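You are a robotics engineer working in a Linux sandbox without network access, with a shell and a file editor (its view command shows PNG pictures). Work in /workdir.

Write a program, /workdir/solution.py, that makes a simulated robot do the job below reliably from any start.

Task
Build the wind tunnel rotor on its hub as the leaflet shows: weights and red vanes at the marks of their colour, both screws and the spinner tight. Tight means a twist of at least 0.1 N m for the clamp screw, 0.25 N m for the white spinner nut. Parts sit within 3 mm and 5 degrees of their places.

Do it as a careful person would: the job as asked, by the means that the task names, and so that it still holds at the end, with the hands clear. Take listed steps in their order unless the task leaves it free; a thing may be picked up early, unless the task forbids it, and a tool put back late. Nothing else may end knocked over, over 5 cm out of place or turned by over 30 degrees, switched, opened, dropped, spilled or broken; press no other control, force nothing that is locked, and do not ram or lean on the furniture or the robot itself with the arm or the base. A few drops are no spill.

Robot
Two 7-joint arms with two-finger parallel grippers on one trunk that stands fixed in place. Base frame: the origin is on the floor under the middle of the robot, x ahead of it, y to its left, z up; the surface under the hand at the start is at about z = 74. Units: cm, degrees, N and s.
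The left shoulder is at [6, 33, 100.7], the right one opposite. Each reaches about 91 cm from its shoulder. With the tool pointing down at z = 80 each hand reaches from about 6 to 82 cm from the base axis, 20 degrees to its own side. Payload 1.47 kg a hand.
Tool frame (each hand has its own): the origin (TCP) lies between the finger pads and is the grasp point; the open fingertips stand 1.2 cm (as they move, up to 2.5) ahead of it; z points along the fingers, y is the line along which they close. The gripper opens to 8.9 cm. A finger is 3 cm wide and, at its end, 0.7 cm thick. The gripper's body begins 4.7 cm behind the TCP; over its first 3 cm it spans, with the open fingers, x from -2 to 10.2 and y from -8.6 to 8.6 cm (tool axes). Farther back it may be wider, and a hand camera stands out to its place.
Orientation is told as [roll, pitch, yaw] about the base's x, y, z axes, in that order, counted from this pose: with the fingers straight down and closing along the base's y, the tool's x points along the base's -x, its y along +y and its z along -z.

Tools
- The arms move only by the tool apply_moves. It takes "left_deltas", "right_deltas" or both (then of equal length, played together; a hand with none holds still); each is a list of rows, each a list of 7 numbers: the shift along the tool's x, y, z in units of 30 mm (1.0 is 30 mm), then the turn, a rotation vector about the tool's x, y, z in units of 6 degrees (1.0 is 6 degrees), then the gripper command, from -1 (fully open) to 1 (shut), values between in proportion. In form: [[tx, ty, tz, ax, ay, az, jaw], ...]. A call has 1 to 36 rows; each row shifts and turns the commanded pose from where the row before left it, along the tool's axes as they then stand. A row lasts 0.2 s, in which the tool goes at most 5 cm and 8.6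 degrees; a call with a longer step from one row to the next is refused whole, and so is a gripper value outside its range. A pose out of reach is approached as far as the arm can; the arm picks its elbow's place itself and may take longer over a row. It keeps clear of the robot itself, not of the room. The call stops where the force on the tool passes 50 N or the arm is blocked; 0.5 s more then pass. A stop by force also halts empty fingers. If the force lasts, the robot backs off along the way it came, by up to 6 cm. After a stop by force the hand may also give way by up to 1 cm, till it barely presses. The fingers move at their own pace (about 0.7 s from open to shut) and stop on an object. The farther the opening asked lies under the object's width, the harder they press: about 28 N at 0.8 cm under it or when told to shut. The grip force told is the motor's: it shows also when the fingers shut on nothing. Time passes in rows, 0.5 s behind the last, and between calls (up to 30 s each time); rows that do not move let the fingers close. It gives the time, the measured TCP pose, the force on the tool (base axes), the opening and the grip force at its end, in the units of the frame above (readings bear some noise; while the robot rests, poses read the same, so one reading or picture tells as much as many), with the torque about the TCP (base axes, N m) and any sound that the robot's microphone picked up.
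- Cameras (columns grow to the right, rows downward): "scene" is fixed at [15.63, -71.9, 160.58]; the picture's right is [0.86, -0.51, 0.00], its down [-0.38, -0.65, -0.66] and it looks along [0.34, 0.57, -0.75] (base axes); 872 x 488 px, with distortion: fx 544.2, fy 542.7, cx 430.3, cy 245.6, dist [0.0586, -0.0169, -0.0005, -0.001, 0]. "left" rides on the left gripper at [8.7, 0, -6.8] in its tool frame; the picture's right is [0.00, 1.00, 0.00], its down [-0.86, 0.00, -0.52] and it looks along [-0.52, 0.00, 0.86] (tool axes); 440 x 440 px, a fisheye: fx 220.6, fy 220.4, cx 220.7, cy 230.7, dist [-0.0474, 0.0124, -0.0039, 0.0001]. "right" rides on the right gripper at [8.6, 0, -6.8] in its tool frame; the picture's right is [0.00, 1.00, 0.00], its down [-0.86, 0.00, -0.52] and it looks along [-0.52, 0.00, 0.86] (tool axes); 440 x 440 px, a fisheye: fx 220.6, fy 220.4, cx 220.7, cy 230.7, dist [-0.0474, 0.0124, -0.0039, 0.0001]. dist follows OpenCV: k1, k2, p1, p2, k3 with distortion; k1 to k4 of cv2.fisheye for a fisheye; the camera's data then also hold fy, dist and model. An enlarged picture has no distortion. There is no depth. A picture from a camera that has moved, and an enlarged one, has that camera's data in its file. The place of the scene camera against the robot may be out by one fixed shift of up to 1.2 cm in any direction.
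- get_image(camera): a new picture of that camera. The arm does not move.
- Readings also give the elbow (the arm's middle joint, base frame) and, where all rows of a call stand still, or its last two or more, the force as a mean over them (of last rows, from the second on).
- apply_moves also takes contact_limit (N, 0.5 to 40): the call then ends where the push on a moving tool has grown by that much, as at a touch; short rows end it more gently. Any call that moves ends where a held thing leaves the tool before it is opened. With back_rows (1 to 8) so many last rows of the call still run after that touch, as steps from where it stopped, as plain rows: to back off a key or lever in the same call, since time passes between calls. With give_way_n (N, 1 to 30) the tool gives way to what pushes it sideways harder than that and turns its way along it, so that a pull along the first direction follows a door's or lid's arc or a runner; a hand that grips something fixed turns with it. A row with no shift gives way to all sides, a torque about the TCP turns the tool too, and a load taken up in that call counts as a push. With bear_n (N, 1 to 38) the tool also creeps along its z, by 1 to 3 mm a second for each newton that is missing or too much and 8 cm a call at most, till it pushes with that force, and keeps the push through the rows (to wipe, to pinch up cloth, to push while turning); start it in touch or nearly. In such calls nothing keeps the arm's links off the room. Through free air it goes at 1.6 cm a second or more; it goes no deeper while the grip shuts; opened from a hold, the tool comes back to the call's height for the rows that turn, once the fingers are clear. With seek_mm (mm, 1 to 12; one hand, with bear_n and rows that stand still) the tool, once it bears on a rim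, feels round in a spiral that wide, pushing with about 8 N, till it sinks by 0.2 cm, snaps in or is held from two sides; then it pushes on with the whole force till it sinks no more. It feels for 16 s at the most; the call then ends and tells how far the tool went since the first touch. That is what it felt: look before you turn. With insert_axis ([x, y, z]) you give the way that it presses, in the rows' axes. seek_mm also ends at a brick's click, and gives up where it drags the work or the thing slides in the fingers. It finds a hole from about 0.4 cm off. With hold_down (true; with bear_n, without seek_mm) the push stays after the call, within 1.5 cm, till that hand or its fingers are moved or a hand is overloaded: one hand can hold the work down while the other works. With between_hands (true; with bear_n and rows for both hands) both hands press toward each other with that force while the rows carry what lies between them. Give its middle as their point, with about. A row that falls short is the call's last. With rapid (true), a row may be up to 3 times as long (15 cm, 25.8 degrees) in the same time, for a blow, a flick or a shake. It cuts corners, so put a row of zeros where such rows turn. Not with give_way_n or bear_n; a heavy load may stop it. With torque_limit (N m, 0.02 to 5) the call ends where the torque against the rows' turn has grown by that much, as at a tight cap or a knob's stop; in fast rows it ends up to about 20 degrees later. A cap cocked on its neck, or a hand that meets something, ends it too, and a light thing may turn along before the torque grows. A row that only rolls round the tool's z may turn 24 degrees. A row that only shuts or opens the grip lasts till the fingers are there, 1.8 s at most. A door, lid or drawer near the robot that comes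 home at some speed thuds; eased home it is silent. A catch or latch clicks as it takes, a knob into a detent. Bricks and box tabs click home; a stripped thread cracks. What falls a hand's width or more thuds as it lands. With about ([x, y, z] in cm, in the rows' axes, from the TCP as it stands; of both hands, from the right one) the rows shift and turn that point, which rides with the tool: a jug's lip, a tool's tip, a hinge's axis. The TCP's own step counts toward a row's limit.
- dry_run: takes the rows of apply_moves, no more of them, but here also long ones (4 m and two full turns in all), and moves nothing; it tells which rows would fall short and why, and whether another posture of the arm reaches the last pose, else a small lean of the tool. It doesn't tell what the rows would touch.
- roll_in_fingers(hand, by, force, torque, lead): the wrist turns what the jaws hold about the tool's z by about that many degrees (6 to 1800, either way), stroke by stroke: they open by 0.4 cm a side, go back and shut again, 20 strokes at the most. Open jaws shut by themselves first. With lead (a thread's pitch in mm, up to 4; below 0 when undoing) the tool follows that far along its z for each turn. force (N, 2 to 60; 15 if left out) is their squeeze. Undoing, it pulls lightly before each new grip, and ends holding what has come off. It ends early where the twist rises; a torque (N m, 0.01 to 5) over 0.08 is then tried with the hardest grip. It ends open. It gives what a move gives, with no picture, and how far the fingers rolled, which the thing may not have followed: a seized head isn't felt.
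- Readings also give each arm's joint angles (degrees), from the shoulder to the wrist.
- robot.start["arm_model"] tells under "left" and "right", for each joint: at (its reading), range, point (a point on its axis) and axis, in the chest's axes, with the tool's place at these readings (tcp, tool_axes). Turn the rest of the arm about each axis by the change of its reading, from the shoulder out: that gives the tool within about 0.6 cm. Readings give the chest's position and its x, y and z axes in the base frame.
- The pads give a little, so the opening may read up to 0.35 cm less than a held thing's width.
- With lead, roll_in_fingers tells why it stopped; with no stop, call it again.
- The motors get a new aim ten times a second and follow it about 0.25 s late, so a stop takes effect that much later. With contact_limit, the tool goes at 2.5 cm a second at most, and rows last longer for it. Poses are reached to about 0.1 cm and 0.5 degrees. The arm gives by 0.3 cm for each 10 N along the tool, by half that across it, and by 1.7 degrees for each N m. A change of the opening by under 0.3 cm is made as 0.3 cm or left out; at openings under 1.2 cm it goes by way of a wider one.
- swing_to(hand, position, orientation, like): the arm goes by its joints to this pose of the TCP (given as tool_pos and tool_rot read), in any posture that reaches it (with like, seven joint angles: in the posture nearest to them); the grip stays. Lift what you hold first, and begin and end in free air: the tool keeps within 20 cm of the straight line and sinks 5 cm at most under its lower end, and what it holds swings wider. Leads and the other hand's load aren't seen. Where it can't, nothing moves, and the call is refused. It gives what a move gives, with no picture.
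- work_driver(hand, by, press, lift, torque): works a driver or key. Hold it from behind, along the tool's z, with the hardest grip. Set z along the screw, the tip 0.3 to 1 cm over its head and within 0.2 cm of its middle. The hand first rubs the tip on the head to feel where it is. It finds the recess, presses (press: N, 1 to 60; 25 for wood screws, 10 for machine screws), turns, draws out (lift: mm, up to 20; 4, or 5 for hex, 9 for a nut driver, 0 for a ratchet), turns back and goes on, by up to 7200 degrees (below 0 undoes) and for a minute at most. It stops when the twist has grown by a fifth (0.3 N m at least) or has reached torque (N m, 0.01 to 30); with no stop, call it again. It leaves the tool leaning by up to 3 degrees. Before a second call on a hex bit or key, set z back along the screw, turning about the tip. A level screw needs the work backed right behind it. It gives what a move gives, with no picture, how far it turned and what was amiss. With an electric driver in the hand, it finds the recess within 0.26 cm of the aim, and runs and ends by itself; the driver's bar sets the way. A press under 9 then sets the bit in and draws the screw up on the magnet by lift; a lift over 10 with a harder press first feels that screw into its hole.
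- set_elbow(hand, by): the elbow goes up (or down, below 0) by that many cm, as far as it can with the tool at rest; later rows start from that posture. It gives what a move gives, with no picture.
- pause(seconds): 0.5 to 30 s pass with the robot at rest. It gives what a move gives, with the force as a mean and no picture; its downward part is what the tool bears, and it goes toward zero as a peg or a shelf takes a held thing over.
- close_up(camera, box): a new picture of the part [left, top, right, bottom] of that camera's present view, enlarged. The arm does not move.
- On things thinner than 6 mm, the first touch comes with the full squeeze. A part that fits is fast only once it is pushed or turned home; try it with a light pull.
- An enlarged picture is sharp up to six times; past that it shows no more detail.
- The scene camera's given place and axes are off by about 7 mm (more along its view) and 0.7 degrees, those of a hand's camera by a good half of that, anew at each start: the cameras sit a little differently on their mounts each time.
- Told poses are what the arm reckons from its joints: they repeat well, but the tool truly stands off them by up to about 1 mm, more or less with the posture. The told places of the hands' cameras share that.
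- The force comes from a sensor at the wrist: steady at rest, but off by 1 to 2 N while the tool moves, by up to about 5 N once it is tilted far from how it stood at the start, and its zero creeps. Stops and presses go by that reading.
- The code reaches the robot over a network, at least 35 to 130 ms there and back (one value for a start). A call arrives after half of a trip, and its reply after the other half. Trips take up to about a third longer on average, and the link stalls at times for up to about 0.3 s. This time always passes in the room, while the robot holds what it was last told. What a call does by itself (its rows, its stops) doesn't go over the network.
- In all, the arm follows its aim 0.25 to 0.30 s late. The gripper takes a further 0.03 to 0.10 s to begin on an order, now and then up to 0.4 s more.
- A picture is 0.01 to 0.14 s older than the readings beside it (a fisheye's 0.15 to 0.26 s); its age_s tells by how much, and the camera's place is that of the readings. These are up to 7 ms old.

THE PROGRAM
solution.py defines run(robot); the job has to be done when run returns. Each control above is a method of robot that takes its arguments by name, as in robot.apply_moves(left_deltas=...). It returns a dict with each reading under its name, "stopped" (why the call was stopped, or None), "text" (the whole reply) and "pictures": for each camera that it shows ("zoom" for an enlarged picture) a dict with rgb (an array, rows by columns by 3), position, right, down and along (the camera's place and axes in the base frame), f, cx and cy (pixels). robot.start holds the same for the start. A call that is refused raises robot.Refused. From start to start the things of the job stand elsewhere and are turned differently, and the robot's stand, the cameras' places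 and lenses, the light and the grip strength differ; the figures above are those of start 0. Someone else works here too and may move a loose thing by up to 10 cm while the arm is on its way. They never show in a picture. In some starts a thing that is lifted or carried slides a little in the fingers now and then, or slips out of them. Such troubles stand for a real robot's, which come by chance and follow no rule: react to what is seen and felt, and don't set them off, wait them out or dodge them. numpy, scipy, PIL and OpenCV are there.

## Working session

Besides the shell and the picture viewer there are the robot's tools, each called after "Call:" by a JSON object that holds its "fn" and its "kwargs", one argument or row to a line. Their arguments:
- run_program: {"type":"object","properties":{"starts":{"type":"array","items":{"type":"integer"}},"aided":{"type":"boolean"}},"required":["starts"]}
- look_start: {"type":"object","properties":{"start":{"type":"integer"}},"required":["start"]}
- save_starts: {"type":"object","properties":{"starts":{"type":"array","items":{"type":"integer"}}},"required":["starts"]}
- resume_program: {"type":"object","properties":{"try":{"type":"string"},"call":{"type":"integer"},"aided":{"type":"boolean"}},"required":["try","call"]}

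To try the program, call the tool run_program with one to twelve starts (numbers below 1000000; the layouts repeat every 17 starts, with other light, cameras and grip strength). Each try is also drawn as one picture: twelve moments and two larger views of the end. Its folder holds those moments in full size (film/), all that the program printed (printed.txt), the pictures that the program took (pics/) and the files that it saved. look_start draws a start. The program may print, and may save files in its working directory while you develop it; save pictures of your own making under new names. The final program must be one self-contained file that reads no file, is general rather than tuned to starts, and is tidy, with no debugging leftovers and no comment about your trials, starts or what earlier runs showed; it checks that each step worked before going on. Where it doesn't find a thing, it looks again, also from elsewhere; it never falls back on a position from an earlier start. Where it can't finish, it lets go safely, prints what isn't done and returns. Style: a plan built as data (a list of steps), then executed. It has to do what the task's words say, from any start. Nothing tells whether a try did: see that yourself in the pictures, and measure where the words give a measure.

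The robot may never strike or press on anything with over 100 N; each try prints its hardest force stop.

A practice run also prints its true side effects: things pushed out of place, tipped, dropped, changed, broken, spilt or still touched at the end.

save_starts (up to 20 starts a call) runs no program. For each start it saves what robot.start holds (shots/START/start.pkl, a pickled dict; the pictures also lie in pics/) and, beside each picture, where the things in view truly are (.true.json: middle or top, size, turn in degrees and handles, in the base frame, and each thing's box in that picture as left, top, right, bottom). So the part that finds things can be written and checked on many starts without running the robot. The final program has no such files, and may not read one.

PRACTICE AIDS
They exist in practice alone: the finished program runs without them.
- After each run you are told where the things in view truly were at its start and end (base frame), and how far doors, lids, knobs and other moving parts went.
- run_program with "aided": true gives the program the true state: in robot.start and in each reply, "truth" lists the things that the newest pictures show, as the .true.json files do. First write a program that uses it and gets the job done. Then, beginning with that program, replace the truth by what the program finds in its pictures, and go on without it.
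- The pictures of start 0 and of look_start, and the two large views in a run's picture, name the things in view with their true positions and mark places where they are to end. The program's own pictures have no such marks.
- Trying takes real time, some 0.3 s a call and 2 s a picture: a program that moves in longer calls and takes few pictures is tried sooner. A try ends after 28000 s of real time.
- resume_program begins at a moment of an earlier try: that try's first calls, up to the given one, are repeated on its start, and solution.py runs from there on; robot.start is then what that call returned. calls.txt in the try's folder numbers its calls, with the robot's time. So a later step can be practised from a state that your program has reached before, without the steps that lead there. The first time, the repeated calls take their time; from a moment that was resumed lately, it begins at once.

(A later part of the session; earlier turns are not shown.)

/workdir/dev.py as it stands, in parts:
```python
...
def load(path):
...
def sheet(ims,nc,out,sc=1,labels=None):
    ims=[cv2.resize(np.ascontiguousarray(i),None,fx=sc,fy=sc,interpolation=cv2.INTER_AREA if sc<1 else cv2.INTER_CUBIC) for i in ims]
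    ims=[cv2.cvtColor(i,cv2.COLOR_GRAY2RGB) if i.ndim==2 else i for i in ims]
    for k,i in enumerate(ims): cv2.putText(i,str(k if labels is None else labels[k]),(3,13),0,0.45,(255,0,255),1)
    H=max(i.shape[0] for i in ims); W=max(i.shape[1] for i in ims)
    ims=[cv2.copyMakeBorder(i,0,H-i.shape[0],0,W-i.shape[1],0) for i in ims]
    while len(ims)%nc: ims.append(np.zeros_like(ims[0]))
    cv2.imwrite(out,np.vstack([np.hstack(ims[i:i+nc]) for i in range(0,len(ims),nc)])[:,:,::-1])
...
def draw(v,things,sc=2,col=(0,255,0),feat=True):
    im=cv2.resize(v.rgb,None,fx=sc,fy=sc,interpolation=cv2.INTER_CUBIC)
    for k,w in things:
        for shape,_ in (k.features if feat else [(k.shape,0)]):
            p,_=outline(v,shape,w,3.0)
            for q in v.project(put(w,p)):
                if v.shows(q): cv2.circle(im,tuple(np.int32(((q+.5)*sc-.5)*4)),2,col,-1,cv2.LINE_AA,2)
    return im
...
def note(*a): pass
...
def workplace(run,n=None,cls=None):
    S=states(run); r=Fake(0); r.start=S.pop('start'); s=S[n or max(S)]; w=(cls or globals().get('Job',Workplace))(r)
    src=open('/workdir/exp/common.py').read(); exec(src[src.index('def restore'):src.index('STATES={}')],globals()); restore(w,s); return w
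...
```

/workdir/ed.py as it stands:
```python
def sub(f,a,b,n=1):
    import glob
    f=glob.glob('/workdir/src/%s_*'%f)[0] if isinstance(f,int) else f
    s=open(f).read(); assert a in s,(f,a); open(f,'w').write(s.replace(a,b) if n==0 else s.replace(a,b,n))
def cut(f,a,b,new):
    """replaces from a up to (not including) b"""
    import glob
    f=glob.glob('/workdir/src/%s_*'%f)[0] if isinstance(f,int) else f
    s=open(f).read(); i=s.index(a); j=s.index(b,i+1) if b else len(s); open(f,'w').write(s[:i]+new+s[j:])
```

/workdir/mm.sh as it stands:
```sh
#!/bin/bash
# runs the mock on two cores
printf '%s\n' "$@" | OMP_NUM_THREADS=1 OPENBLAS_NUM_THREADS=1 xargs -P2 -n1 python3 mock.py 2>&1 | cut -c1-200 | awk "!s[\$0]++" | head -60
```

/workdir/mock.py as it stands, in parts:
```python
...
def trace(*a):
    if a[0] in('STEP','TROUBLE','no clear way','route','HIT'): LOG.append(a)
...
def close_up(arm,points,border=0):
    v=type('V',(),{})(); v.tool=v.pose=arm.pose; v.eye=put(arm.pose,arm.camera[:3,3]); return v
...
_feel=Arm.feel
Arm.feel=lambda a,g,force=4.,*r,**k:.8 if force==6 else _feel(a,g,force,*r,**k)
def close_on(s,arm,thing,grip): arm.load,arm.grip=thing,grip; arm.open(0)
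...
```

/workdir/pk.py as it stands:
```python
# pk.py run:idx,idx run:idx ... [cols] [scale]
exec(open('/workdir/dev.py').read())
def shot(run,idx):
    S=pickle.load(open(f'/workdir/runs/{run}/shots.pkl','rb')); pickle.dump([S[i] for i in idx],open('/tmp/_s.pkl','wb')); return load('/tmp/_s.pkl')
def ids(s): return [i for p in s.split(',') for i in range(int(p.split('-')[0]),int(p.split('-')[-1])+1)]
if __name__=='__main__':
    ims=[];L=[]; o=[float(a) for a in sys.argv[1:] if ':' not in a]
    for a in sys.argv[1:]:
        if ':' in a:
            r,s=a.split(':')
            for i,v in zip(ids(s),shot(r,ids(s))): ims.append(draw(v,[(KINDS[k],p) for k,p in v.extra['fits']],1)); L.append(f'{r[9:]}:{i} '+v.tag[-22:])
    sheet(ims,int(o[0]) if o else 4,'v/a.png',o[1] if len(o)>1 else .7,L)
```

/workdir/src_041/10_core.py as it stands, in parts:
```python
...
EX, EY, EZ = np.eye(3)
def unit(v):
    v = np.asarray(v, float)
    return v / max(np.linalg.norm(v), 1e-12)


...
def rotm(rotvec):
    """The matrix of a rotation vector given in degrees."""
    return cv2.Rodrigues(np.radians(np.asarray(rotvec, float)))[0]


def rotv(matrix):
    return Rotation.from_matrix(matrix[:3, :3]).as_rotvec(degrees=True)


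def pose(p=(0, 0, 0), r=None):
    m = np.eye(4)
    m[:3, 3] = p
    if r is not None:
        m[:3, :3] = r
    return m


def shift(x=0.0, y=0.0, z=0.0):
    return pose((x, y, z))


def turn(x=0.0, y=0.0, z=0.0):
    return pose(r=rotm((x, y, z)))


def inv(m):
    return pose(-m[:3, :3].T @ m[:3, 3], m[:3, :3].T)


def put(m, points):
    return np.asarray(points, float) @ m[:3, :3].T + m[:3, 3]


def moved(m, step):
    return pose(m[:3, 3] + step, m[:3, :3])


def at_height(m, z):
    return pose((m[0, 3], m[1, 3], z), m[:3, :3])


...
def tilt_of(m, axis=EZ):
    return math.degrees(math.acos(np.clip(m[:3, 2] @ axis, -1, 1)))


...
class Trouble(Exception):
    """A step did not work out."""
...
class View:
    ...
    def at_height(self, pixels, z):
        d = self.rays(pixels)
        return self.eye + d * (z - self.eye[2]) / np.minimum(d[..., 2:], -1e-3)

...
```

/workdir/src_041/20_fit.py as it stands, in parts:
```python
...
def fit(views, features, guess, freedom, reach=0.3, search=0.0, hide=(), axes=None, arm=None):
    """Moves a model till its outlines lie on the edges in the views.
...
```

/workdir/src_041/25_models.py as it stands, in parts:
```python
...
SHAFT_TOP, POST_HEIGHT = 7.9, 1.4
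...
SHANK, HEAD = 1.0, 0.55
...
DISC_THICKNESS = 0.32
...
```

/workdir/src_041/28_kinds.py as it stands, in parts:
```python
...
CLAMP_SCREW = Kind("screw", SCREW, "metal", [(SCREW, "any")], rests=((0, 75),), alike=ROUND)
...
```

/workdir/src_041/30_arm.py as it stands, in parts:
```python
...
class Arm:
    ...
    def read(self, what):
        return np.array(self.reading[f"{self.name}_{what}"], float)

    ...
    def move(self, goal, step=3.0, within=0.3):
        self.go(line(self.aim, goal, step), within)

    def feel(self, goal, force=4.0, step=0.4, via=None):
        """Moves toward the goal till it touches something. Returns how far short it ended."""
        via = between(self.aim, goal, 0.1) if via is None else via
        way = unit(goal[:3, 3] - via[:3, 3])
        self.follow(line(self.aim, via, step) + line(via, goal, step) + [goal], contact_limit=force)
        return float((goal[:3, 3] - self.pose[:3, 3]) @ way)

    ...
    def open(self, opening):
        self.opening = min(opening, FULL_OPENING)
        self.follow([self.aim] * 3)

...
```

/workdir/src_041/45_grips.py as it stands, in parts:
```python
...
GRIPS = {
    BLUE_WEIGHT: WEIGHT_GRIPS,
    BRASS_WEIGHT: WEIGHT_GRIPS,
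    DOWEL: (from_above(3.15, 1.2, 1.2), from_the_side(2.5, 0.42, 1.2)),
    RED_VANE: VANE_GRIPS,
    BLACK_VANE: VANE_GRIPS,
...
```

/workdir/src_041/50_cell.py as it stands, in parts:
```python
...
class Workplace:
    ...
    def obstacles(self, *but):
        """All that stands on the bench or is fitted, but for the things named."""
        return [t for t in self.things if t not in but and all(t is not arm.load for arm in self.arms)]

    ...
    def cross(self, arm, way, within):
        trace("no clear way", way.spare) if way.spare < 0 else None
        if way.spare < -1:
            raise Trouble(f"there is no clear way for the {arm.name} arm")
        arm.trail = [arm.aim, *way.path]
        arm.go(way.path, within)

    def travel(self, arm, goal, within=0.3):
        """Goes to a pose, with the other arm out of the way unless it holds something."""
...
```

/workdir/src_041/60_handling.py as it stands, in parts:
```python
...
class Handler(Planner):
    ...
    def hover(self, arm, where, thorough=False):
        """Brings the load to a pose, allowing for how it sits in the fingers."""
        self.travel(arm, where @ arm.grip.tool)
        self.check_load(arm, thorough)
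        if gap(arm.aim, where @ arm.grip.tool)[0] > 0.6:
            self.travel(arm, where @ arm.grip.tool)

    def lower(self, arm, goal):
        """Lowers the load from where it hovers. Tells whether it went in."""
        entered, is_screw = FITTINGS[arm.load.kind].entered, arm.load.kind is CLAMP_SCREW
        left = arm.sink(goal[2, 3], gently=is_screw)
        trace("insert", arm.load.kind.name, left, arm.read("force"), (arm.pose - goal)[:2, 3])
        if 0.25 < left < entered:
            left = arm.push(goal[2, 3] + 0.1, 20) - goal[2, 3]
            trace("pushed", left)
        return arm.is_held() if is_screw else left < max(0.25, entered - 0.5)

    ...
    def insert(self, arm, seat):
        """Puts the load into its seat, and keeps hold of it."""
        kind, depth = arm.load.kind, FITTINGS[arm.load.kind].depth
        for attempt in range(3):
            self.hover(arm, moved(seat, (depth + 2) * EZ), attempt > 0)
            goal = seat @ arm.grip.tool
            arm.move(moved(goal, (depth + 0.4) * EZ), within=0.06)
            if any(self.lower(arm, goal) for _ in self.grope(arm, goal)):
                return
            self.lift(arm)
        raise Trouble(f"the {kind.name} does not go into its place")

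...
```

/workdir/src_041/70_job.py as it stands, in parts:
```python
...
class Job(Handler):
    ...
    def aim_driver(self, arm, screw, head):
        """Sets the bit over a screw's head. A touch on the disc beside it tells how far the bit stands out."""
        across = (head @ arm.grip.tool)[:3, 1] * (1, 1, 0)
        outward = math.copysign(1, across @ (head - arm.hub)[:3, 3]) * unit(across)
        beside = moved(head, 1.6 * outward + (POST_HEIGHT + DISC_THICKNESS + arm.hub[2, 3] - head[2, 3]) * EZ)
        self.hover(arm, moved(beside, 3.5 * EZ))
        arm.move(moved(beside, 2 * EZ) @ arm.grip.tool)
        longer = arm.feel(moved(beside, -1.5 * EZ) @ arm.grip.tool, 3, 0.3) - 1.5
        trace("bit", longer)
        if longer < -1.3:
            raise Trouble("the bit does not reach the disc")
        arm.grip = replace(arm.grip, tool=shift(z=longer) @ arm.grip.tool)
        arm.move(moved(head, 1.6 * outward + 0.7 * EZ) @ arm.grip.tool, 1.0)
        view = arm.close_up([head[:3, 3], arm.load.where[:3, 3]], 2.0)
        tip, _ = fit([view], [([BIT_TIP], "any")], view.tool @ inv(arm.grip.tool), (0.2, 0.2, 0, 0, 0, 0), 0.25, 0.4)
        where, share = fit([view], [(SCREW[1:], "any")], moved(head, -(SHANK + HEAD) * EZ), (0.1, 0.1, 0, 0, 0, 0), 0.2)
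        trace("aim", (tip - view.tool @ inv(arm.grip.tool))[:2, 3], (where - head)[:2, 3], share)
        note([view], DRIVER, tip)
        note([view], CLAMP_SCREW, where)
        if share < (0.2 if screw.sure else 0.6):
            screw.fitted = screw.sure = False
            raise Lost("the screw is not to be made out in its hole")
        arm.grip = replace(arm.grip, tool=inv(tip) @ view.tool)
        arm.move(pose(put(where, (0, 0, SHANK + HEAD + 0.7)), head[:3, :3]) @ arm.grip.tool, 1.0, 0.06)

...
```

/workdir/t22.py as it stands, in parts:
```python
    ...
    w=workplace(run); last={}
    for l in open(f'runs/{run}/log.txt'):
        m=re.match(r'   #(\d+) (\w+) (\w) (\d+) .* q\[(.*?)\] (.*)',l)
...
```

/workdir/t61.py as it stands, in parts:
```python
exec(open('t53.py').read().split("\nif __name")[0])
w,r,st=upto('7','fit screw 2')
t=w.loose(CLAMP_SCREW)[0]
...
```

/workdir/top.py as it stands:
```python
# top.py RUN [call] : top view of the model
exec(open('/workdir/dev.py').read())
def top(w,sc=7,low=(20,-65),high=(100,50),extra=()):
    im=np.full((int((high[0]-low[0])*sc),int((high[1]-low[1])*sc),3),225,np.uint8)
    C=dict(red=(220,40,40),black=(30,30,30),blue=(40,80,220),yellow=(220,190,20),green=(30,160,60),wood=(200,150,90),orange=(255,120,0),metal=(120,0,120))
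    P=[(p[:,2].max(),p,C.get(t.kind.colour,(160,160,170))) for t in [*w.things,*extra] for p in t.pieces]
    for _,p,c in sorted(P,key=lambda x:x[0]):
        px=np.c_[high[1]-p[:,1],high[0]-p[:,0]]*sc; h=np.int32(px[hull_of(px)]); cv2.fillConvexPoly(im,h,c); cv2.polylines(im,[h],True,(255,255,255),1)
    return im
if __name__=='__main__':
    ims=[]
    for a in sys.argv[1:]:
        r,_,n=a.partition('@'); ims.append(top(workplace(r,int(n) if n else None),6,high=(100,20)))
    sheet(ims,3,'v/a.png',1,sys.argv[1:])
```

```bash
cd /workdir && python3 - <<'E'
import glob,re
for f in sorted(glob.glob('runs/03[2-9]*/log.txt')+glob.glob('runs/04*/log.txt')):
    step=''; last=''
    for l in open(f):
        if 'STEP' in l: step=l.split('STEP')[1].strip()
        if '] load ' in l: last=l.split('] load')[1].strip()
        if 'load2' in l: print(f.split('/')[1][:3]+f.split('/')[1][9:].rjust(4),re.search(r'p\d+',l).group(0),step[4:18],'|',re.sub(' +',' ',last),'|',re.sub(' +',' ',l.split('load2')[1].strip()))
E
```

```text
032  44 p126 ten screw 1 | [-0.06 0.01 0.2 ] 0.00 0.80 | [-0.27 0.01 0.23] 0.86 0.83 1
032  44 p130 ten screw 2 | [ 0.13 -0.08 -0.06] 0.00 0.18 | [ 0.07 -0.36 -0.03] 0.24 0.70 1
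032  44 p134 the driver bac | [ 0.16 0.08 -0.01] 0.00 0.20 | [0.11 0.37 0.18] 0.11 0.79 1
032  48 p145 ten screw 1 | [0.1 0.01 0.17] 0.00 0.83 | [0.08 0.01 0.23] 0.05 0.73 1
032  48 p149 ten screw 2 | [ 0.03 -0.13 0.13] 0.00 0.84 | [ 0.05 -0.13 0.13] 0.13 0.78 1
032  49 p136 yellow ring 1 | [ 0.09 0.02 -0.17] 0.00 0.96 | [-0.04 0.02 -0. ] 0.81 0.67 1
032  50 p72 red vane 1 | [-0.06 0.05 -0.17] 0.00 0.93 | [-0.06 0.05 -0.12] 0.04 0.70 1
032  50 p120 black vane 4 | [-0.07 0.03 -0.16] 0.00 0.90 | [-0.07 0.04 -0.06] 0.17 0.82 1
032  50 p163 ten screw 2 | [0.04 0.2 0.08] 0.00 0.82 | [-0.07 0.21 0.06] 0.60 0.64 1
032  50 p167 the driver bac | [-0.1 0.18 0.17] 0.00 0.80 | [0. 0.19 0.12] 0.37 0.83 1
032  51 p118 black vane 2 | [-0.13 -0.11 0.19] 0.00 0.53 | [-0.1 -0. 0.16] 5.30 0.95 1
032  51 p156 the driver bac | [-0.03 -0.1 0.24] 0.00 0.60 | [-0.02 -0.09 0.43] 0.26 0.72 1
032  53 p84 black vane 1 | [-0.13 0.06 0.41] 0.00 0.76 | [-0.32 0. 0.5 ] 1.94 0.54 1
032  53 p103 black vane 5 | [-0.23 0.07 0.01] 0.00 0.91 | [-0.24 0.06 -0.02] 0.00 0.73 1
032  53 p137 ten screw 2 | [ 0.24 -0.02 -0.08] 0.00 0.55 | [ 0.17 -0.01 -0.05] 0.61 0.65 1
032  53 p143 the driver bac | [-0.02 -0.01 -0.33] 0.00 0.85 | [-0.02 0.07 -0.03] 0.12 0.67 1
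032  54 p103 black vane 1 | [-0.14 0.08 0.04] 0.00 0.40 | [-0.11 0. 0.26] 3.09 0.84 1
032  54 p176 ten screw 2 | [ 0.07 -0.21 0.3 ] 0.00 0.79 | [ 0.18 -0.22 0.32] 0.50 0.73 1
032  55 p104 black vane 1 | [0.04 0.03 0.04] 0.00 0.34 | [-0.11 0.05 0.15] 3.45 0.65 1
032  55 p151 ten screw 1 | [ 0.02 -0.01 0.23] 0.00 0.66 | [-0.04 -0.02 0.21] 0.35 0.68 1
032  55 p155 ten screw 2 | [ 0.1 0.2 -0.12] 0.00 0.65 | [ 0.28 0.23 -0.18] 0.05 0.63 1
032  55 p159 the driver bac | [-0.04 0.19 -0.04] 0.00 0.52 | [-0.04 0.22 0.11] 0.30 0.72 1
036  59 p59 clamp disc 1 | [-0.07 0.01 -0.23] 0.16 0.26 | [-0.6 0.16 0.47] 10.25 0.41 1
036  67 p50 dowel pin 1 | [ 0.07 -0. 0.18] 0.00 0.97 | [0.08 0. 0.16] 0.34 0.98 1
037  68 p122 clamp disc 1 | [-0.07 -0.02 -0.29] 0.29 0.88 | [-0.08 -0.06 -0.23] 1.68 0.65 1
037  68 p131 screw 2 | [-0.13 -0.01 -0.16] 0.00 0.98 | [-0.11 0.11 -0.08] 0.42 0.92 1
037  68 p140 ten screw 1 | [-0.06 0.04 0.17] 0.00 0.68 | [-0.11 0.04 0.22] 0.15 0.56 1
037  68 p144 ten screw 2 | [ 0.02 -0.18 0.09] 0.00 0.78 | [ 0.26 -0.2 0.26] 1.22 0.77 1
037  68 p148 the driver bac | [ 0.15 -0.15 0.05] 0.00 0.62 | [-0.03 -0.15 0.2 ] 1.10 0.66 1
037  69 p101 black vane 2 | [ 0.03 -0. 0.05] 0.00 0.14 | [0.23 0.01 0.65] 1.62 0.49 1
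037  69 p144 ten screw 2 | [ 0.08 -0.08 0.18] 0.00 0.78 | [ 0.04 -0.09 0.36] 0.03 0.82 1
037  70 p110 clamp disc 1 | [-0.02 0.01 -0.25] 1.18 0.86 | [ 0.04 -0.05 -0.13] 1.95 0.62 1
037  70 p136 ten screw 1 | [-0.1 0.02 0.07] 0.00 0.44 | [-0.27 0.05 0.42] 0.26 0.61 1
037  70 p144 the driver bac | [-0.03 -0.01 0.02] 0.00 0.35 | [ 0.04 -0.05 -0.27] 0.59 0.33 1
037  71 p90 red vane 2 | [ 0.09 0.03 -0.17] 0.00 0.88 | [ 0.03 0.06 -0.05] 0.50 0.70 1
037  71 p134 clamp disc 1 | [-0.03 0.01 -0.18] 0.35 0.88 | [-0.02 0.02 -0.24] 0.85 0.87 1
037  72 p134 ten screw 1 | [-0.06 -0.01 0.2 ] 0.00 0.81 | [-0.08 -0.01 0.2 ] 0.06 0.80 1
037  72 p149 t the spinner  | [-0.15 -0.01 0.14] 0.00 0.96 | [-0.11 -0. 0.16] 1.94 0.88 1
037  74 p113 clamp disc 1 | [-0.02 -0.05 -0.22] 0.01 0.92 | [-0.02 -0.06 -0.24] 0.89 0.71 1
037  74 p141 yellow ring 1 | [-0.14 -0.05 -0.11] 0.00 1.00 | [-0.19 -0.05 -0.07] 1.18 0.96 1
037  75 p144 ten screw 2 | [ 0.12 -0.17 0.13] 0.00 0.79 | [ 0.15 -0.18 -0.02] 0.10 0.58 1
037  75 p148 the driver bac | [ 0.06 -0.13 0.17] 0.00 0.84 | [-0.05 -0.14 0.25] 0.28 0.73 1
037  76 p128 clamp disc 1 | [-0.01 -0.02 -0.26] 0.25 0.64 | [ 0.12 -0.13 -0.4 ] 1.10 0.71 1
037  76 p151 ten screw 2 | [ 0.06 -0.16 0.07] 0.00 0.57 | [-0.13 -0.17 -0.03] 0.73 0.68 1
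037  76 p155 the driver bac | [-0.08 -0.1 0.01] 0.00 0.43 | [ 0.06 -0.14 0.18] 1.06 0.53 1
037  77 p94 black vane 2 | [0.09 0.04 0.26] 0.00 0.74 | [0.1 0.04 0.29] 1.60 0.82 1
037  77 p114 clamp disc 1 | [-0.02 0.02 -0.21] 0.33 0.89 | [-0.02 0.01 -0.21] 0.57 0.66 1
037  77 p132 ten screw 2 | [ 0.08 -0.11 0.15] 0.00 0.79 | [ 0.27 -0.11 0.12] 0.82 0.76 1
037  77 p136 the driver bac | [ 0.19 -0.08 0.15] 0.00 0.77 | [ 0.06 -0.08 0.29] 0.55 0.67 1
037  77 p144 green ring 1 | [ 0.03 -0.03 0.19] 0.00 0.94 | [ 0.08 -0.03 0.14] 0.94 0.94 1
037  78 p58 blue weight 2 | [ 0.11 -0.01 0.18] 0.00 0.98 | [ 0.05 -0. 0.29] 1.12 0.70 1
037  78 p94 black vane 3 | [-0.06 -0.14 0.1 ] 0.00 0.51 | [-0.02 -0.05 0.07] 4.94 0.74 1
037  79 p161 black vane 2 | [-0.03 -0.05 0.15] 0.00 0.35 | [-0.09 0.07 0.21] 6.39 0.91 1
037  79 p181 clamp disc 1 | [ 0.1 0.01 -0.17] 1.48 0.88 | [ 0.1 0. -0.17] 3.61 0.75 1
037  79 p190 screw 2 | [0.07 0.05 0.17] 0.00 0.96 | [ 0.07 -0.01 -0.11] 0.06 1.00 1
037  79 p203 ten screw 2 | [0.12 0.14 0.07] 0.00 0.85 | [0.06 0.14 0.16] 0.21 0.71 1
038  80 p94 black vane 1 | [ 0.07 -0.07 0.1 ] 0.00 0.30 | [-0.02 -0.07 0.33] 3.53 0.55 1
038  80 p104 black vane 3 | [-0.02 -0.1 0.23] 0.00 0.69 | [-0.02 -0.12 0.11] 2.75 0.69 1
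038  80 p150 ten screw 2 | [-0.04 -0.25 -0.05] 0.00 0.67 | [-0.03 -0.27 -0.07] 0.11 0.71 1
038  80 p154 the driver bac | [ 0.01 -0.16 0.14] 0.00 0.46 | [-0.1 -0.21 -0.04] 0.09 0.66 1
038  80 p168 t the spinner  | [-0.12 -0.06 0.16] 0.00 0.92 | [-0.11 -0.02 -0.08] 5.46 0.71 1
038  81 p102 black vane 4 | [ 0.08 -0.09 -0.23] 0.00 0.90 | [ 0.11 -0.11 -0.01] 0.06 0.67 1
038  81 p148 ten screw 2 | [ 0.15 -0.18 -0.06] 0.00 0.74 | [ 0.15 -0.19 -0.1 ] 0.35 0.70 1
038  83 p126 ten screw 1 | [0.17 0.06 0.01] 0.00 0.75 | [0.14 0.06 0.01] 0.13 0.56 1
038  83 p130 ten screw 2 | [ 0.05 -0.19 -0.05] 0.00 0.65 | [ 0.25 -0.22 -0.01] 1.03 0.67 1
038  84 p94 black vane 2 | [-0.23 -0.12 0.17] 0.00 0.52 | [-0.24 -0.13 0.21] 0.49 0.42 1
038  84 p104 black vane 3 | [0. 0.08 0.2 ] 0.00 0.85 | [0.02 0.08 0.06] 2.76 0.75 1
038  85 p73 red vane 1 | [ 0.05 0.04 -0.18] 0.00 0.80 | [ 0.06 0.05 -0.02] 0.42 0.78 1
038  85 p96 black vane 1 | [ 0.01 0.03 -0.21] 0.00 0.90 | [ 0.03 0.04 -0.02] 0.15 0.76 1
038  85 p133 ten screw 1 | [0.06 0.05 0.22] 0.00 0.80 | [0.02 0.05 0.16] 0.31 0.67 1
038  85 p142 yellow ring 1 | [ 0.1 -0. -0.19] 0.00 0.99 | [-0.02 -0. 0.04] 0.38 0.76 1
038  86 p81 red vane 2 | [ 0.07 0.02 -0.17] 0.00 0.88 | [-0. 0.03 -0.04] 0.29 0.73 1
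038  86 p144 ten screw 2 | [ 0.16 -0.08 0.07] 0.00 0.58 | [ 0.04 -0.09 0.15] 0.43 0.72 1
038  87 p137 ten screw 2 | [ 0.12 -0.07 0.16] 0.00 0.74 | [ 0.26 -0.07 0.15] 0.59 0.70 1
038  87 p144 the driver bac | [ 0.02 -0.03 0.05] 0.00 0.44 | [ 0.44 0.04 -1.16] 4.91 0.49 1
038  88 p154 ten screw 2 | [-0. -0.2 0.1] 0.00 0.80 | [-0.07 -0.21 0.18] 0.13 0.61 1
038  88 p158 the driver bac | [-0.04 -0.15 0.18] 0.00 0.80 | [ 0.04 -0.16 0.23] 0.41 0.61 1
040  84 p22 the driver bac | [ 0.1 -0. 0.02] 0.00 0.42 | [-0.27 -0.01 0.54] 1.35 0.78 1
040  84 p30 green ring 1 | [0.05 0.03 0.33] 0.00 0.94 | [-0.09 0.04 0.49] 1.87 0.88 1
041 100 p71 red vane 2 | [ 0.13 0.02 -0.13] 0.00 0.82 | [ 0.14 0.04 -0.12] 0.32 0.75 1
041 100 p108 black vane 6 | [-0.14 0.12 0.01] 0.00 0.42 | [-0.08 0.04 0.41] 1.51 0.72 1
041 100 p128 ten screw 1 | [0.04 0.02 0.02] 0.00 0.43 | [0.01 0.02 0.49] 0.17 0.64 1
041 101 p68 red vane 1 | [-0.11 -0.07 0.18] 0.00 0.51 | [-0.08 0. -0.04] 3.93 0.59 1
041 101 p78 red vane 2 | [-0. 0.05 -0.18] 0.00 0.85 | [ 0.02 0.05 -0.1 ] 0.18 0.74 1
041 101 p121 black vane 6 | [-0.03 0.06 0.18] 0.00 0.76 | [ 0.01 0.06 -0.02] 2.60 0.85 1
041 102 p123 black vane 6 | [-0.05 0.03 0.22] 0.00 0.77 | [-0.03 0.03 0.12] 1.45 0.81 1
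041 102 p147 the driver bac | [-0.01 -0.01 0.05] 0.00 0.42 | [ 0.07 -0.06 0.01] 0.19 0.68 1
041 103 p116 black vane 3 | [0.02 0.07 0.15] 0.00 0.37 | [-0.12 -0.05 0.56] 8.40 0.74 1
041 103 p124 black vane 5 | [-0.01 -0.05 0.22] 0.00 0.72 | [ 0.04 -0.07 0.38] 1.95 0.61 1
041 103 p156 ten screw 2 | [ 0.18 -0.02 0.09] 0.00 0.62 | [ 0.06 -0.02 0.21] 0.37 0.76 1
041 103 p175 yellow ring 1 | [ 0.08 -0.02 -0.2 ] 0.00 0.94 | [-0.12 -0.03 0.02] 2.05 0.66 1
041  92 p96 black vane 1 | [0.08 0.16 0.03] 0.00 0.87 | [0.07 0.16 0.08] 1.40 0.72 1
041  92 p154 ten screw 2 | [-0.02 -0.2 0.2 ] 0.00 0.79 | [ 0.15 -0.2 -0. ] 0.48 0.53 1
041  92 p158 the driver bac | [ 0.06 -0.17 0.17] 0.00 0.86 | [-0.06 -0.18 0.32] 0.26 0.64 1
041  93 p88 black vane 1 | [-0.01 -0.09 -0.17] 0.00 0.79 | [-0.01 -0.09 -0.14] 0.00 0.72 1
041  93 p101 black vane 3 | [ 0.02 -0.08 -0.18] 0.00 0.80 | [ 0.04 -0.1 -0.07] 0.67 0.60 1
041  93 p106 black vane 4 | [ 0.07 -0.09 -0.15] 0.00 0.85 | [ 0.09 -0.1 -0.02] 0.02 0.77 1
041  93 p111 black vane 5 | [-0.04 -0.07 0.29] 0.00 0.69 | [-0.04 -0.08 0.12] 2.44 0.58 1
041  93 p123 black vane 6 | [-0.05 -0.07 -0.23] 0.00 0.72 | [-0.03 -0.09 -0.26] 2.39 0.47 1
041  93 p131 clamp disc 1 | [0.23 0.01 0.25] 0.12 0.79 | [0.17 0.06 0.08] 1.05 0.60 1
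041  93 p150 ten screw 1 | [0.18 0.01 0.01] 0.00 0.69 | [ 0.35 0.01 -0. ] 0.67 0.73 1
041  93 p154 ten screw 2 | [ 0.14 -0.19 0.03] 0.00 0.65 | [ 0.1 -0.2 -0. ] 0.24 0.80 1
041  93 p158 the driver bac | [ 0.09 -0.15 0.06] 0.00 0.54 | [-0.08 -0.17 0. ] 0.47 0.55 1
041  93 p181 green ring 1 | [ 0.05 -0.02 -0.17] 0.00 1.00 | [ 0.03 -0.02 -0.15] 0.58 0.94 1
041  94 p91 black vane 1 | [-0.01 -0.02 0.34] 0.00 0.73 | [ 0. -0.04 0.15] 3.05 0.70 1
041  94 p131 ten screw 1 | [ 0.11 -0.01 0.26] 0.00 0.78 | [-0.08 -0.01 0.28] 0.49 0.64 1
041  95 p90 red vane 2 | [ 0.07 -0.04 -0.18] 0.00 0.85 | [ 0.07 -0.05 -0.15] 0.09 0.74 1
041  95 p128 clamp disc 1 | [-0.05 -0.06 -0.18] 0.31 0.88 | [-0.05 -0.06 -0.21] 1.43 0.63 1
041  96 p121 ten screw 2 | [ 0.13 0.2 -0.04] 0.00 0.68 | [ 0.07 0.21 -0.02] 0.18 0.56 1
041  96 p125 the driver bac | [ 0.03 0.19 -0.04] 0.00 0.66 | [-0.06 0.2 0.25] 0.13 0.69 1
041  97 p124 black vane 6 | [-0.07 0.03 0.11] 0.00 0.43 | [ 0.14 -0.07 0.39] 3.65 0.55 1
041  97 p138 screw 2 | [-0.14 -0.04 -0.17] 0.00 0.89 | [0.12 0.2 0.09] 0.11 0.94 1
041  97 p141 screw 2 | [-0.04 -0.04 -0.08] 0.00 0.79 | [ 0.16 0.08 -0.04] 0.02 0.83 1
041  97 p144 screw 2 | [-0.07 0.04 -0.13] 0.00 0.69 | [ 0.12 0.02 -0.04] 0.02 0.75 1
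041  97 p158 ten screw 1 | [-0.04 -0.05 0.02] 0.00 0.43 | [ 0.05 -0.05 0.84] 0.48 0.79 1
041  98 p111 black vane 6 | [-0.11 0.14 0.13] 0.00 0.70 | [-0.09 0.17 0.05] 2.84 0.52 1
041  98 p135 the driver bac | [ 0.1 0.16 -0.1 ] 0.00 0.69 | [-0.02 0.16 -0.05] 0.09 0.73 1
041  98 p146 t the spinner  | [0.07 0.08 0.15] 0.00 0.92 | [0.07 0.08 0.1 ] 1.50 0.88 1
041  99 p142 screw 2 | [-0.13 -0.06 -0.17] 0.00 0.98 | [0.04 0.01 0. ] 0.39 0.92 1
```

```bash
cd /workdir && export OMP_NUM_THREADS=1 && grep -n "SHANK\|POST_HEIGHT\|DISC_THICK\|POSTS" src/25_models.py src/28_kinds.py && cat > t78.py <<'E'
exec(open('pk.py').read().split("if __name")[0])
import re
for run in sorted(glob.glob('runs/038*')+glob.glob('runs/041*')):
    run=run[5:]; step=''; idx=[]
    for l in open(f'runs/{run}/log.txt'):
        if 'STEP' in l: step=l
        if '] load ' in l and 'fit screw' in step: idx.append((int(re.search(r' p(\d+)',l).group(1))-1,l.split('] load')[1].strip()))
    for (i,txt),v in zip(idx,shot(run,[i for i,_ in idx])):
        if not v.extra['fits']: continue
        g=v.extra['fits'][0][1]; y=unit(v.tool[:3,1]*(1,1,0)); axes=np.column_stack([np.cross(y,EZ),y,EZ]); out=[]
        for a in (0,8,-8):
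            c=pose(put(g,SHANK*EZ),axes); t=c@turn(y=a)@inv(c)@g; t=moved(t,(g[2,3]-t[2,3])*EZ+axes[:,0]*a/20)
            w,s=fit([v],CLAMP_SCREW.features,t,(.3,.05,0,0,8,0),.2,.7,[],axes)
            out.append('x%5.2f tilt%5.1f s%.2f'%((w-g)[:3,3]@axes[:,0],rotv(w@inv(g))@y,s))
        print(run[9:],i,re.sub(' +',' ',txt).ljust(32),' | '.join(out))
E
python3 t78.py
```

```text
src/25_models.py:35:SHAFT_TOP, POST_HEIGHT = 7.9, 1.4
src/25_models.py:37:POST = lathe((0.62, 0), (0.62, POST_HEIGHT), sides=12)
src/25_models.py:41:POSTS = [ray(angle, BOLT_CIRCLE) for angle in (67.5, 247.5)]
src/25_models.py:72:SHANK, HEAD = 1.0, 0.55
src/25_models.py:73:SCREW = [lathe((0.22, 0), (0.29, 0.08), (0.29, SHANK)),
src/25_models.py:74:         lathe((0.5, SHANK), (0.54, SHANK + 0.05), (0.54, SHANK + HEAD - 0.15), (0.42, SHANK + HEAD))]
src/25_models.py:75:DISC_THICKNESS = 0.32
src/25_models.py:76:DISC = [lathe((7.8, 0), (7.8, DISC_THICKNESS), sides=64), lathe((1.9, DISC_THICKNESS), (1.9, 2.0), (1.8, 2.1))]
src/28_kinds.py:21:                   lathe((5.5, -5.4), (5.5, -2.4), sides=12), *SHAFT, *(POST + place for place in POSTS)],
src/28_kinds.py:57:LEDGES = {TRAY_KIND: TRAY_HEIGHT, RACK_KIND: RACK_HEIGHT, HUB: 0, CLAMP: DISC_THICKNESS}
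80 134 [-0. -0.03 0.01] 0.00 0.76       x 0.11 tilt  2.6 s0.89 | x 0.10 tilt  3.4 s0.89 | x 0.17 tilt -7.9 s0.78
80 138 [-0.05 -0.06 -0.02] 0.00 0.98    x 0.00 tilt -0.1 s1.00 | x 0.00 tilt  0.3 s0.98 | x 0.01 tilt -0.5 s1.00
81 132 [-0.07 0.01 -0.08] 0.00 0.98     x-0.00 tilt  0.5 s0.96 | x-0.01 tilt  1.0 s0.96 | x 0.03 tilt -6.8 s0.79
81 136 [-0.03 -0.04 -0.04] 0.00 1.00    x-0.01 tilt  1.0 s1.00 | x-0.02 tilt  1.6 s0.98 | x 0.03 tilt -8.8 s0.88
82 124 [-0.02 0.02 0.02] 0.00 0.91      x 0.01 tilt  1.6 s0.98 | x-0.04 tilt  4.6 s0.98 | x 0.04 tilt -2.6 s0.90
82 128 [-0.03 0.01 -0.04] 0.00 0.96     x-0.00 tilt  0.4 s0.91 | x-0.01 tilt  0.9 s0.93 | x 0.05 tilt -9.4 s0.85
83 112 [-0.08 0.03 -0.05] 0.00 0.98     x 0.01 tilt -0.7 s0.98 | x 0.00 tilt  0.1 s0.95 | x 0.05 tilt -8.7 s0.81
83 116 [-0.07 0.01 -0.07] 0.00 1.00     x-0.01 tilt  1.1 s1.00 | x-0.01 tilt  1.7 s1.00 | x 0.04 tilt -9.7 s0.80
84 134 [-0.02 -0.01 -0.04] 0.00 0.89    x 0.13 tilt  5.0 s0.76 | x 0.11 tilt  6.5 s0.72 | x 0.22 tilt -1.0 s0.73
84 138 [-0.01 0.05 -0.02] 0.00 0.97     x 0.00 tilt -0.0 s0.97 | x-0.01 tilt  0.8 s0.98 | x 0.01 tilt -1.0 s0.97
85 119 [-0.04 0.06 -0.03] 0.00 0.98     x 0.00 tilt  0.1 s0.98 | x-0.02 tilt  1.7 s1.00 | x 0.01 tilt -0.3 s0.98
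85 123 [-0.08 0.06 -0.04] 0.00 0.98     x 0.02 tilt -1.4 s0.91 | x 0.01 tilt -0.6 s0.96 | x 0.03 tilt -1.8 s0.95
86 124 [-0.04 0.02 -0.05] 0.00 1.00     x-0.02 tilt  1.3 s1.00 | x-0.02 tilt  1.6 s1.00 | x 0.02 tilt -9.0 s0.80
86 128 [-0.05 -0.02 -0.06] 0.00 1.00    x-0.00 tilt  0.3 s0.98 | x-0.01 tilt  0.9 s1.00 | x 0.03 tilt -7.6 s0.82
87 117 [0.03 0.02 0.05] 0.00 0.84       x-0.09 tilt  7.3 s0.81 | x-0.09 tilt  9.0 s0.79 | x-0.10 tilt -4.3 s0.66
87 121 [-0.07 -0.02 -0.06] 0.00 1.00    x 0.02 tilt -0.9 s1.00 | x 0.01 tilt -0.2 s1.00 | x 0.05 tilt -9.2 s0.81
88 138 [-0.02 -0.01 -0. ] 0.00 1.00     x-0.05 tilt  3.5 s1.00 | x-0.06 tilt  4.2 s1.00 | x-0.04 tilt  2.5 s1.00
88 142 [-0.05 -0. -0.05] 0.00 0.98      x 0.00 tilt -0.0 s0.98 | x-0.00 tilt  0.5 s0.98 | x 0.05 tilt-10.5 s0.83
89 120 [-0.01 0.01 0.01] 0.00 1.00      x 0.00 tilt -0.2 s1.00 | x-0.00 tilt  0.1 s1.00 | x 0.04 tilt -9.8 s0.81
89 124 [-0.07 0.05 -0.08] 0.00 0.92     x 0.05 tilt -2.7 s0.83 | x 0.05 tilt -2.4 s0.86 | x 0.07 tilt -3.7 s0.84
90 121 [-0.02 0.03 -0.01] 0.00 0.93     x-0.02 tilt  3.1 s1.00 | x-0.04 tilt  4.8 s1.00 | x-0.01 tilt  0.4 s0.97
90 125 [-0.03 0.01 -0.01] 0.00 0.98     x-0.01 tilt  0.4 s0.98 | x-0.01 tilt  1.1 s0.96 | x 0.04 tilt -8.7 s0.90
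91 120 [0.01 0.03 0.06] 0.00 1.00       x-0.03 tilt  2.2 s1.00 | x-0.03 tilt  3.1 s1.00 | x-0.01 tilt  0.8 s1.00
91 124 [-0. 0.01 0.01] 0.00 1.00        x 0.01 tilt -0.9 s0.59 | x-0.09 tilt  6.4 s0.58 | x-0.43 tilt-10.4 s0.53
100 116 [-0.08 0.01 -0.06] 0.00 0.98     x 0.02 tilt -0.6 s1.00 | x 0.01 tilt -0.5 s0.98 | x 0.02 tilt -1.0 s1.00
100 119 [-0.02 0.03 0.01] 0.00 0.98      x-0.01 tilt  1.0 s1.00 | x-0.02 tilt  1.4 s1.00 | x 0.04 tilt-10.6 s0.81
101 158 [-0.08 0.02 -0.01] 0.00 1.00     x 0.03 tilt -2.3 s1.00 | x 0.03 tilt -1.9 s1.00 | x 0.07 tilt-10.7 s0.84
102 131 [0. 0.03 0.05] 0.00 1.00         x-0.01 tilt  0.4 s1.00 | x-0.02 tilt  1.1 s1.00 | x 0.03 tilt -8.4 s0.84
102 134 [-0.03 -0.03 -0.03] 0.00 0.98    x 0.02 tilt -1.5 s0.94 | x 0.01 tilt -0.9 s0.96 | x 0.06 tilt-10.9 s0.87
103 138 [-0.06 -0.01 -0.05] 0.00 1.00    x 0.01 tilt  0.1 s1.00 | x-0.00 tilt  0.8 s0.96 | x 0.02 tilt -0.7 s1.00
103 141 [-0.08 -0.03 -0.08] 0.00 1.00    x-0.00 tilt  0.4 s1.00 | x-0.01 tilt  0.8 s1.00 | x 0.05 tilt-10.2 s0.84
92 137 [0.03 0.03 0.05] 0.00 0.98       x-0.02 tilt  1.3 s1.00 | x-0.03 tilt  2.4 s1.00 | x-0.01 tilt  0.5 s0.98
92 143 [-0.04 -0. -0.02] 0.00 0.98      x-0.00 tilt  0.3 s0.98 | x-0.01 tilt  0.9 s0.98 | x 0.04 tilt-10.3 s0.87
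93 138 [-0.03 -0.02 0.02] 0.00 1.00     x-0.06 tilt  3.6 s1.00 | x-0.07 tilt  4.5 s1.00 | x-0.01 tilt  1.1 s1.00
93 141 [-0.05 -0.04 -0.07] 0.00 1.00    x-0.01 tilt  0.5 s0.98 | x-0.01 tilt  0.8 s0.98 | x 0.04 tilt -8.9 s0.84
94 119 [-0.06 -0.01 -0.05] 0.00 1.00    x-0.02 tilt  1.4 s1.00 | x-0.02 tilt  1.9 s1.00 | x 0.03 tilt -9.1 s0.78
94 122 [-0.04 -0.01 -0.03] 0.00 0.91    x 0.00 tilt -0.1 s0.88 | x-0.00 tilt  0.4 s0.90 | x 0.05 tilt-10.5 s0.88
95 130 [-0.04 -0.02 -0.05] 0.00 0.62    x 0.14 tilt  1.4 s0.94 | x 0.13 tilt  2.0 s0.93 | x 0.16 tilt  0.5 s0.94
95 133 [-0.03 -0.02 -0.02] 0.00 1.00    x-0.02 tilt  0.9 s1.00 | x-0.02 tilt  1.3 s1.00 | x 0.03 tilt -9.2 s0.86
96 107 [-0. 0. -0.02] 0.00 1.00         x 0.00 tilt  0.1 s0.95 | x-0.01 tilt  1.1 s0.93 | x 0.06 tilt -9.1 s0.81
96 110 [-0.03 -0. -0.02] 0.00 1.00      x-0.00 tilt  0.4 s1.00 | x-0.01 tilt  0.7 s1.00 | x 0.04 tilt -8.8 s0.84
97 132 [-0. -0.05 0.04] 0.00 1.00       x-0.02 tilt  1.2 s1.00 | x-0.02 tilt  1.7 s1.00 | x 0.03 tilt -9.9 s0.86
97 149 [-0.04 -0.04 -0.05] 0.00 0.97    x-0.03 tilt  1.9 s1.00 | x-0.04 tilt  2.9 s1.00 | x 0.02 tilt -7.2 s0.85
98 119 [-0.02 0. -0. ] 0.00 1.00        x-0.01 tilt  0.8 s0.98 | x-0.02 tilt  1.3 s0.98 | x 0.03 tilt -9.2 s0.83
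98 122 [-0.02 0.07 0.06] 0.00 0.96      x 0.01 tilt -1.0 s0.98 | x 0.01 tilt -0.5 s0.98 | x 0.02 tilt -1.8 s0.96
99 136 [0.02 0.03 0.09] 0.00 0.97       x 0.01 tilt -0.3 s0.98 | x-0.02 tilt  1.5 s1.00 | x 0.07 tilt -4.3 s0.94
```

```bash
cd /workdir && export OMP_NUM_THREADS=1 && cat > /tmp/e.py <<'E'
from ed import *
sub(60,'''    def lower(self, arm, goal):''','''    def touch_disc(self, arm, over):
        """Touches the disc beside a screw's hole with the tip of the load, to learn how far that stands out."""
        across = unit((over @ arm.grip.tool)[:3, 1] * (1, 1, 0))
        beside = moved(over, math.copysign(1.6, across @ (over - arm.hub)[:3, 3]) * across)
        beside = at_height(beside, arm.hub[2, 3] + POST_HEIGHT + DISC_THICKNESS)
        arm.move(moved(beside, 2 * EZ) @ arm.grip.tool)
        longer = arm.feel(moved(beside, -1.5 * EZ) @ arm.grip.tool, 3, 0.2) - 1.5
        trace("stands out", longer)
        if abs(longer) > 1.3:
            raise Trouble(f"the tip of the {arm.load.kind.name} does not meet the disc where it should")
        arm.grip = replace(arm.grip, tool=shift(z=longer) @ arm.grip.tool)
        arm.move(moved(beside, 1.75 * EZ) @ arm.grip.tool, 1.0)

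    def gauge_screw(self, arm, over):
        """Brings a screw to a pose over its hole, and learns by touch and sight how it sits in the fingers."""
        self.travel(arm, over @ arm.grip.tool)
        self.touch_disc(arm, over)
        view = arm.close_up(arm.load.corners, 1.2)
        guess, across = view.tool @ inv(arm.grip.tool), view.tool[:3, 1]
        axes = np.column_stack([np.cross(across, EZ), across, EZ])
        tilted = (pose(guess[:3, 3], rotm(angle * across) @ guess[:3, :3]) for angle in (0, 8, -8))
        where, share = max((fit([view], CLAMP_SCREW.features, start, (0.3, 0.05, 0, 0, 5, 0), 0.2, 0.7,
                                self.obstacles(), axes) for start in tilted), key=lambda f: f[1] - tilt_of(f[0]) / 100)
        trace("gauged", (where - guess)[:3, 3] @ axes, tilt_of(where), share)
        note([view], CLAMP_SCREW, where)
        if share < 0.3:
            raise Trouble(f"the screw is not to be made out in the {arm.name} hand")
        arm.grip = replace(arm.grip, tool=inv(where) @ view.tool)

    def lower(self, arm, goal):''')
sub(60,'''        for attempt in range(3):
            self.hover(arm, moved(seat, (depth + 2) * EZ), attempt > 0)
''','''        over = moved(seat, (depth + 2) * EZ)
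        for attempt in range(3):
            if kind is CLAMP_SCREW:
                self.gauge_screw(arm, over)
            else:
                self.hover(arm, over, attempt > 0)
''')
cut(70,'''        """Sets the bit over a screw's head.''','''        view = arm.close_up([head''','''        """Sets the bit over a screw's head."""
        self.hover(arm, moved(head, 2.5 * EZ))
        self.touch_disc(arm, head)
''')
sub('mock.py',"Arm.feel=lambda a,g,force=4.,*r,**k:.8 if force==6 else","Arm.feel=lambda a,g,force=4.,*r,**k:.8 if force==6 else 1.5+_feel(a,moved(g,1.5*EZ)) if force==3 else")
E
PYTHONPATH=. python3 /tmp/e.py && cat > t79.py <<'E'
exec(open('pk.py').read().split("if __name")[0])
# the slid screw of 041/97: z from the pecks (0.45 shorter)
v=shot('041_start97',[135,137]); g=v[1].extra['fits'][0][1]
w=workplace('041_start97',643)
grip=[x for x in GRIPS[CLAMP_SCREW][0][:2]]
ims=[]
for gr in grip:
  for view in v[:1]:
    guess=moved(view.tool@inv(gr.tool),.45*EZ); across=view.tool[:3,1]; axes=np.column_stack([np.cross(across,EZ),across,EZ])
    R=[fit([view],CLAMP_SCREW.features,pose(guess[:3,3],rotm(a*across)@guess[:3,:3]),(.3,.05,0,0,5,0),.2,.7,[],axes) for a in (0,8,-8)]
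    for wh,s in R: print((wh-guess)[:3,3]@axes,tilt_of(wh),s)
    ims.append(draw(view,[(CLAMP_SCREW,max(R,key=lambda f:f[1]-tilt_of(f[0])/100)[0])],1))
sheet(ims,2,'v/a.png')
E
python3 t79.py; ./mm.sh 2 5 6 8 16 3 7 14 1 15
```

```text
[-0.029 -0.028  0.   ] 1.0289517209801868 1.0
[-0.058 -0.028  0.   ] 3.0194400055320316 1.0
[ 0.022 -0.031  0.   ] 9.09993733387436 0.88
[ 0.659 -0.028  0.   ] 1.6621259103969344 1.0
[ 0.617 -0.027  0.   ] 4.388919499692104 1.0
[ 0.709 -0.03   0.   ] 8.230632035082245 0.9038461538461539
5 ok 53s calls 381 rows 4430 swings 12 aside 1 forearm 2.0 high [ 7. 13.]
2 ok 57s calls 391 rows 4353 swings 13 aside 1 forearm 5.0 high [ 7. 14.]
6 ok 62s calls 390 rows 4511 swings 18 aside 0 forearm 0.4 high [ 7. 13.] 
    black vane 6: no clear way -0.11 x1 
    black vane 6: the right forearm has no room on the way to the black vane x1
8 ok 64s calls 421 rows 4818 swings 14 aside 2 forearm 2.6 high [ 7. 13.]
3 ok 55s calls 400 rows 4501 swings 13 aside 2 forearm 2.8 high [ 7. 11.]
16 ok 61s calls 425 rows 4862 swings 18 aside 2 forearm 3.1 high [ 7. 13.]
14 ok 62s calls 415 rows 4819 swings 17 aside 2 forearm 2.6 high [ 6. 11.]
7 ok 64s calls 440 rows 5068 swings 23 aside 3 forearm 3.1 high [ 6. 12.] 
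15 ok 52s calls 372 rows 4303 swings 16 aside 0 forearm 5.0 high [ 7. 12.]
1 ok 68s calls 438 rows 5131 swings 16 aside 2 forearm 2.8 high [ 7. 11.]
```

```bash
cd /workdir && export OMP_NUM_THREADS=1 && ./mm.sh 0 4 9 10 11 12 13 6:1000 6:1002 5:1000 2:1000 7:1000 16:1000 16:1001 8:1001 3:1001
```

```text
0 ok 50s calls 378 rows 4197 swings 13 aside 1 forearm 2.9 high [ 7. 11.]
4 ok 67s calls 397 rows 4384 swings 13 aside 2 forearm 5.0 high [ 6. 12.]
9 ok 51s calls 359 rows 4102 swings 13 aside 1 forearm 5.0 high [ 7. 11.]
10 ok 51s calls 380 rows 4274 swings 16 aside 1 forearm 5.0 high [ 7. 11.]
11 ok 56s calls 369 rows 4300 swings 16 aside 1 forearm 5.0 high [ 6. 13.]
12 ok 59s calls 401 rows 4581 swings 12 aside 2 forearm 1.7 high [ 7. 11.]
13 ok 52s calls 388 rows 4380 swings 14 aside 1 forearm 1.4 high [ 6. 12.]
6:1000 ok 51s calls 380 rows 4279 swings 18 aside 0 forearm 0.5 high [ 8. 17.] 
    black vane 6: the right forearm has no room on the way to the black vane x1
6:1002 ok 51s calls 370 rows 4100 swings 13 aside 0 forearm 5.0 high [ 7. 13.]
5:1000 ok 47s calls 372 rows 4157 swings 11 aside 1 forearm 2.8 high [ 7. 13.]
7:1000 ok 60s calls 431 rows 4962 swings 19 aside 3 forearm 2.5 high [ 6. 12.] 
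2:1000 FAIL fit black vane 6 91s calls 471 rows 4541 swings 11 aside 1 forearm 2.4 high [ 5. 11.] 
    black vane 6: there is no way to bring the black vane to its place x10
16:1000 ok 69s calls 440 rows 4993 swings 18 aside 2 forearm 1.7 high [ 9. 17.] 
    blue weight 2: HIT short [33.722 33.136 85.938] x1
16:1001 ok 67s calls 449 rows 5040 swings 19 aside 2 forearm 4.8 high [ 7. 16.]
8:1001 ok 54s calls 409 rows 4743 swings 16 aside 1 forearm 1.2 high [ 7. 13.]
3:1001 ok 50s calls 405 rows 4574 swings 14 aside 2 forearm 3.1 high [ 6. 12.]
```

```bash
cd /workdir && sed -n 28,56p src/50_cell.py
```

```text
    def obstacles(self, *but):
        """All that stands on the bench or is fitted, but for the things named."""
        return [t for t in self.things if t not in but and all(t is not arm.load for arm in self.arms)]

    def elbow_room(self, arm, goals, most=1.0):
        """How far the arm's forearm keeps from all things at these poses; below 0 if one is out of reach."""
        postures = []
        for goal in goals:
            postures.append(arm.posture(goal))
            if postures[-1] is None:
                return -1.0
        return clearance(self.obstacles(), FOREARM.skin, map(arm.chain.forearm, postures), most)

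    # Travel.

    def forearm_spare(self, arm, path):
        """By how much the forearm keeps clear on this path; below 0 if it comes too near or falls short."""
        things, postures = self.obstacles() + self.other(arm).bulk, list(arm.chain.track(arm.joints, [arm.aim, *path]))
        poses = [arm.chain.forearm(q) for q in postures]
        short = max(gap(arm.chain.forward(q)[0], where)[0] for q, where in zip(postures[1:], path))
        room = clearance(things, FOREARM.skin, poses) - clearance(things, FOREARM.skin, poses[:1], 0.8)
        return min(room, -short / (1 + short)) + 0.3

    def ways(self, arm, goal):
        """Ways to a pose, the lowest first, each with the room that the hand has to spare on it."""
        points, things = arm.skin, self.obstacles() + self.other(arm).bulk
        at_ends = 0.8 * clearance(things, points, [arm.aim, goal], 2.5) - 0.05
        far, angle = gap(arm.aim, goal)
```

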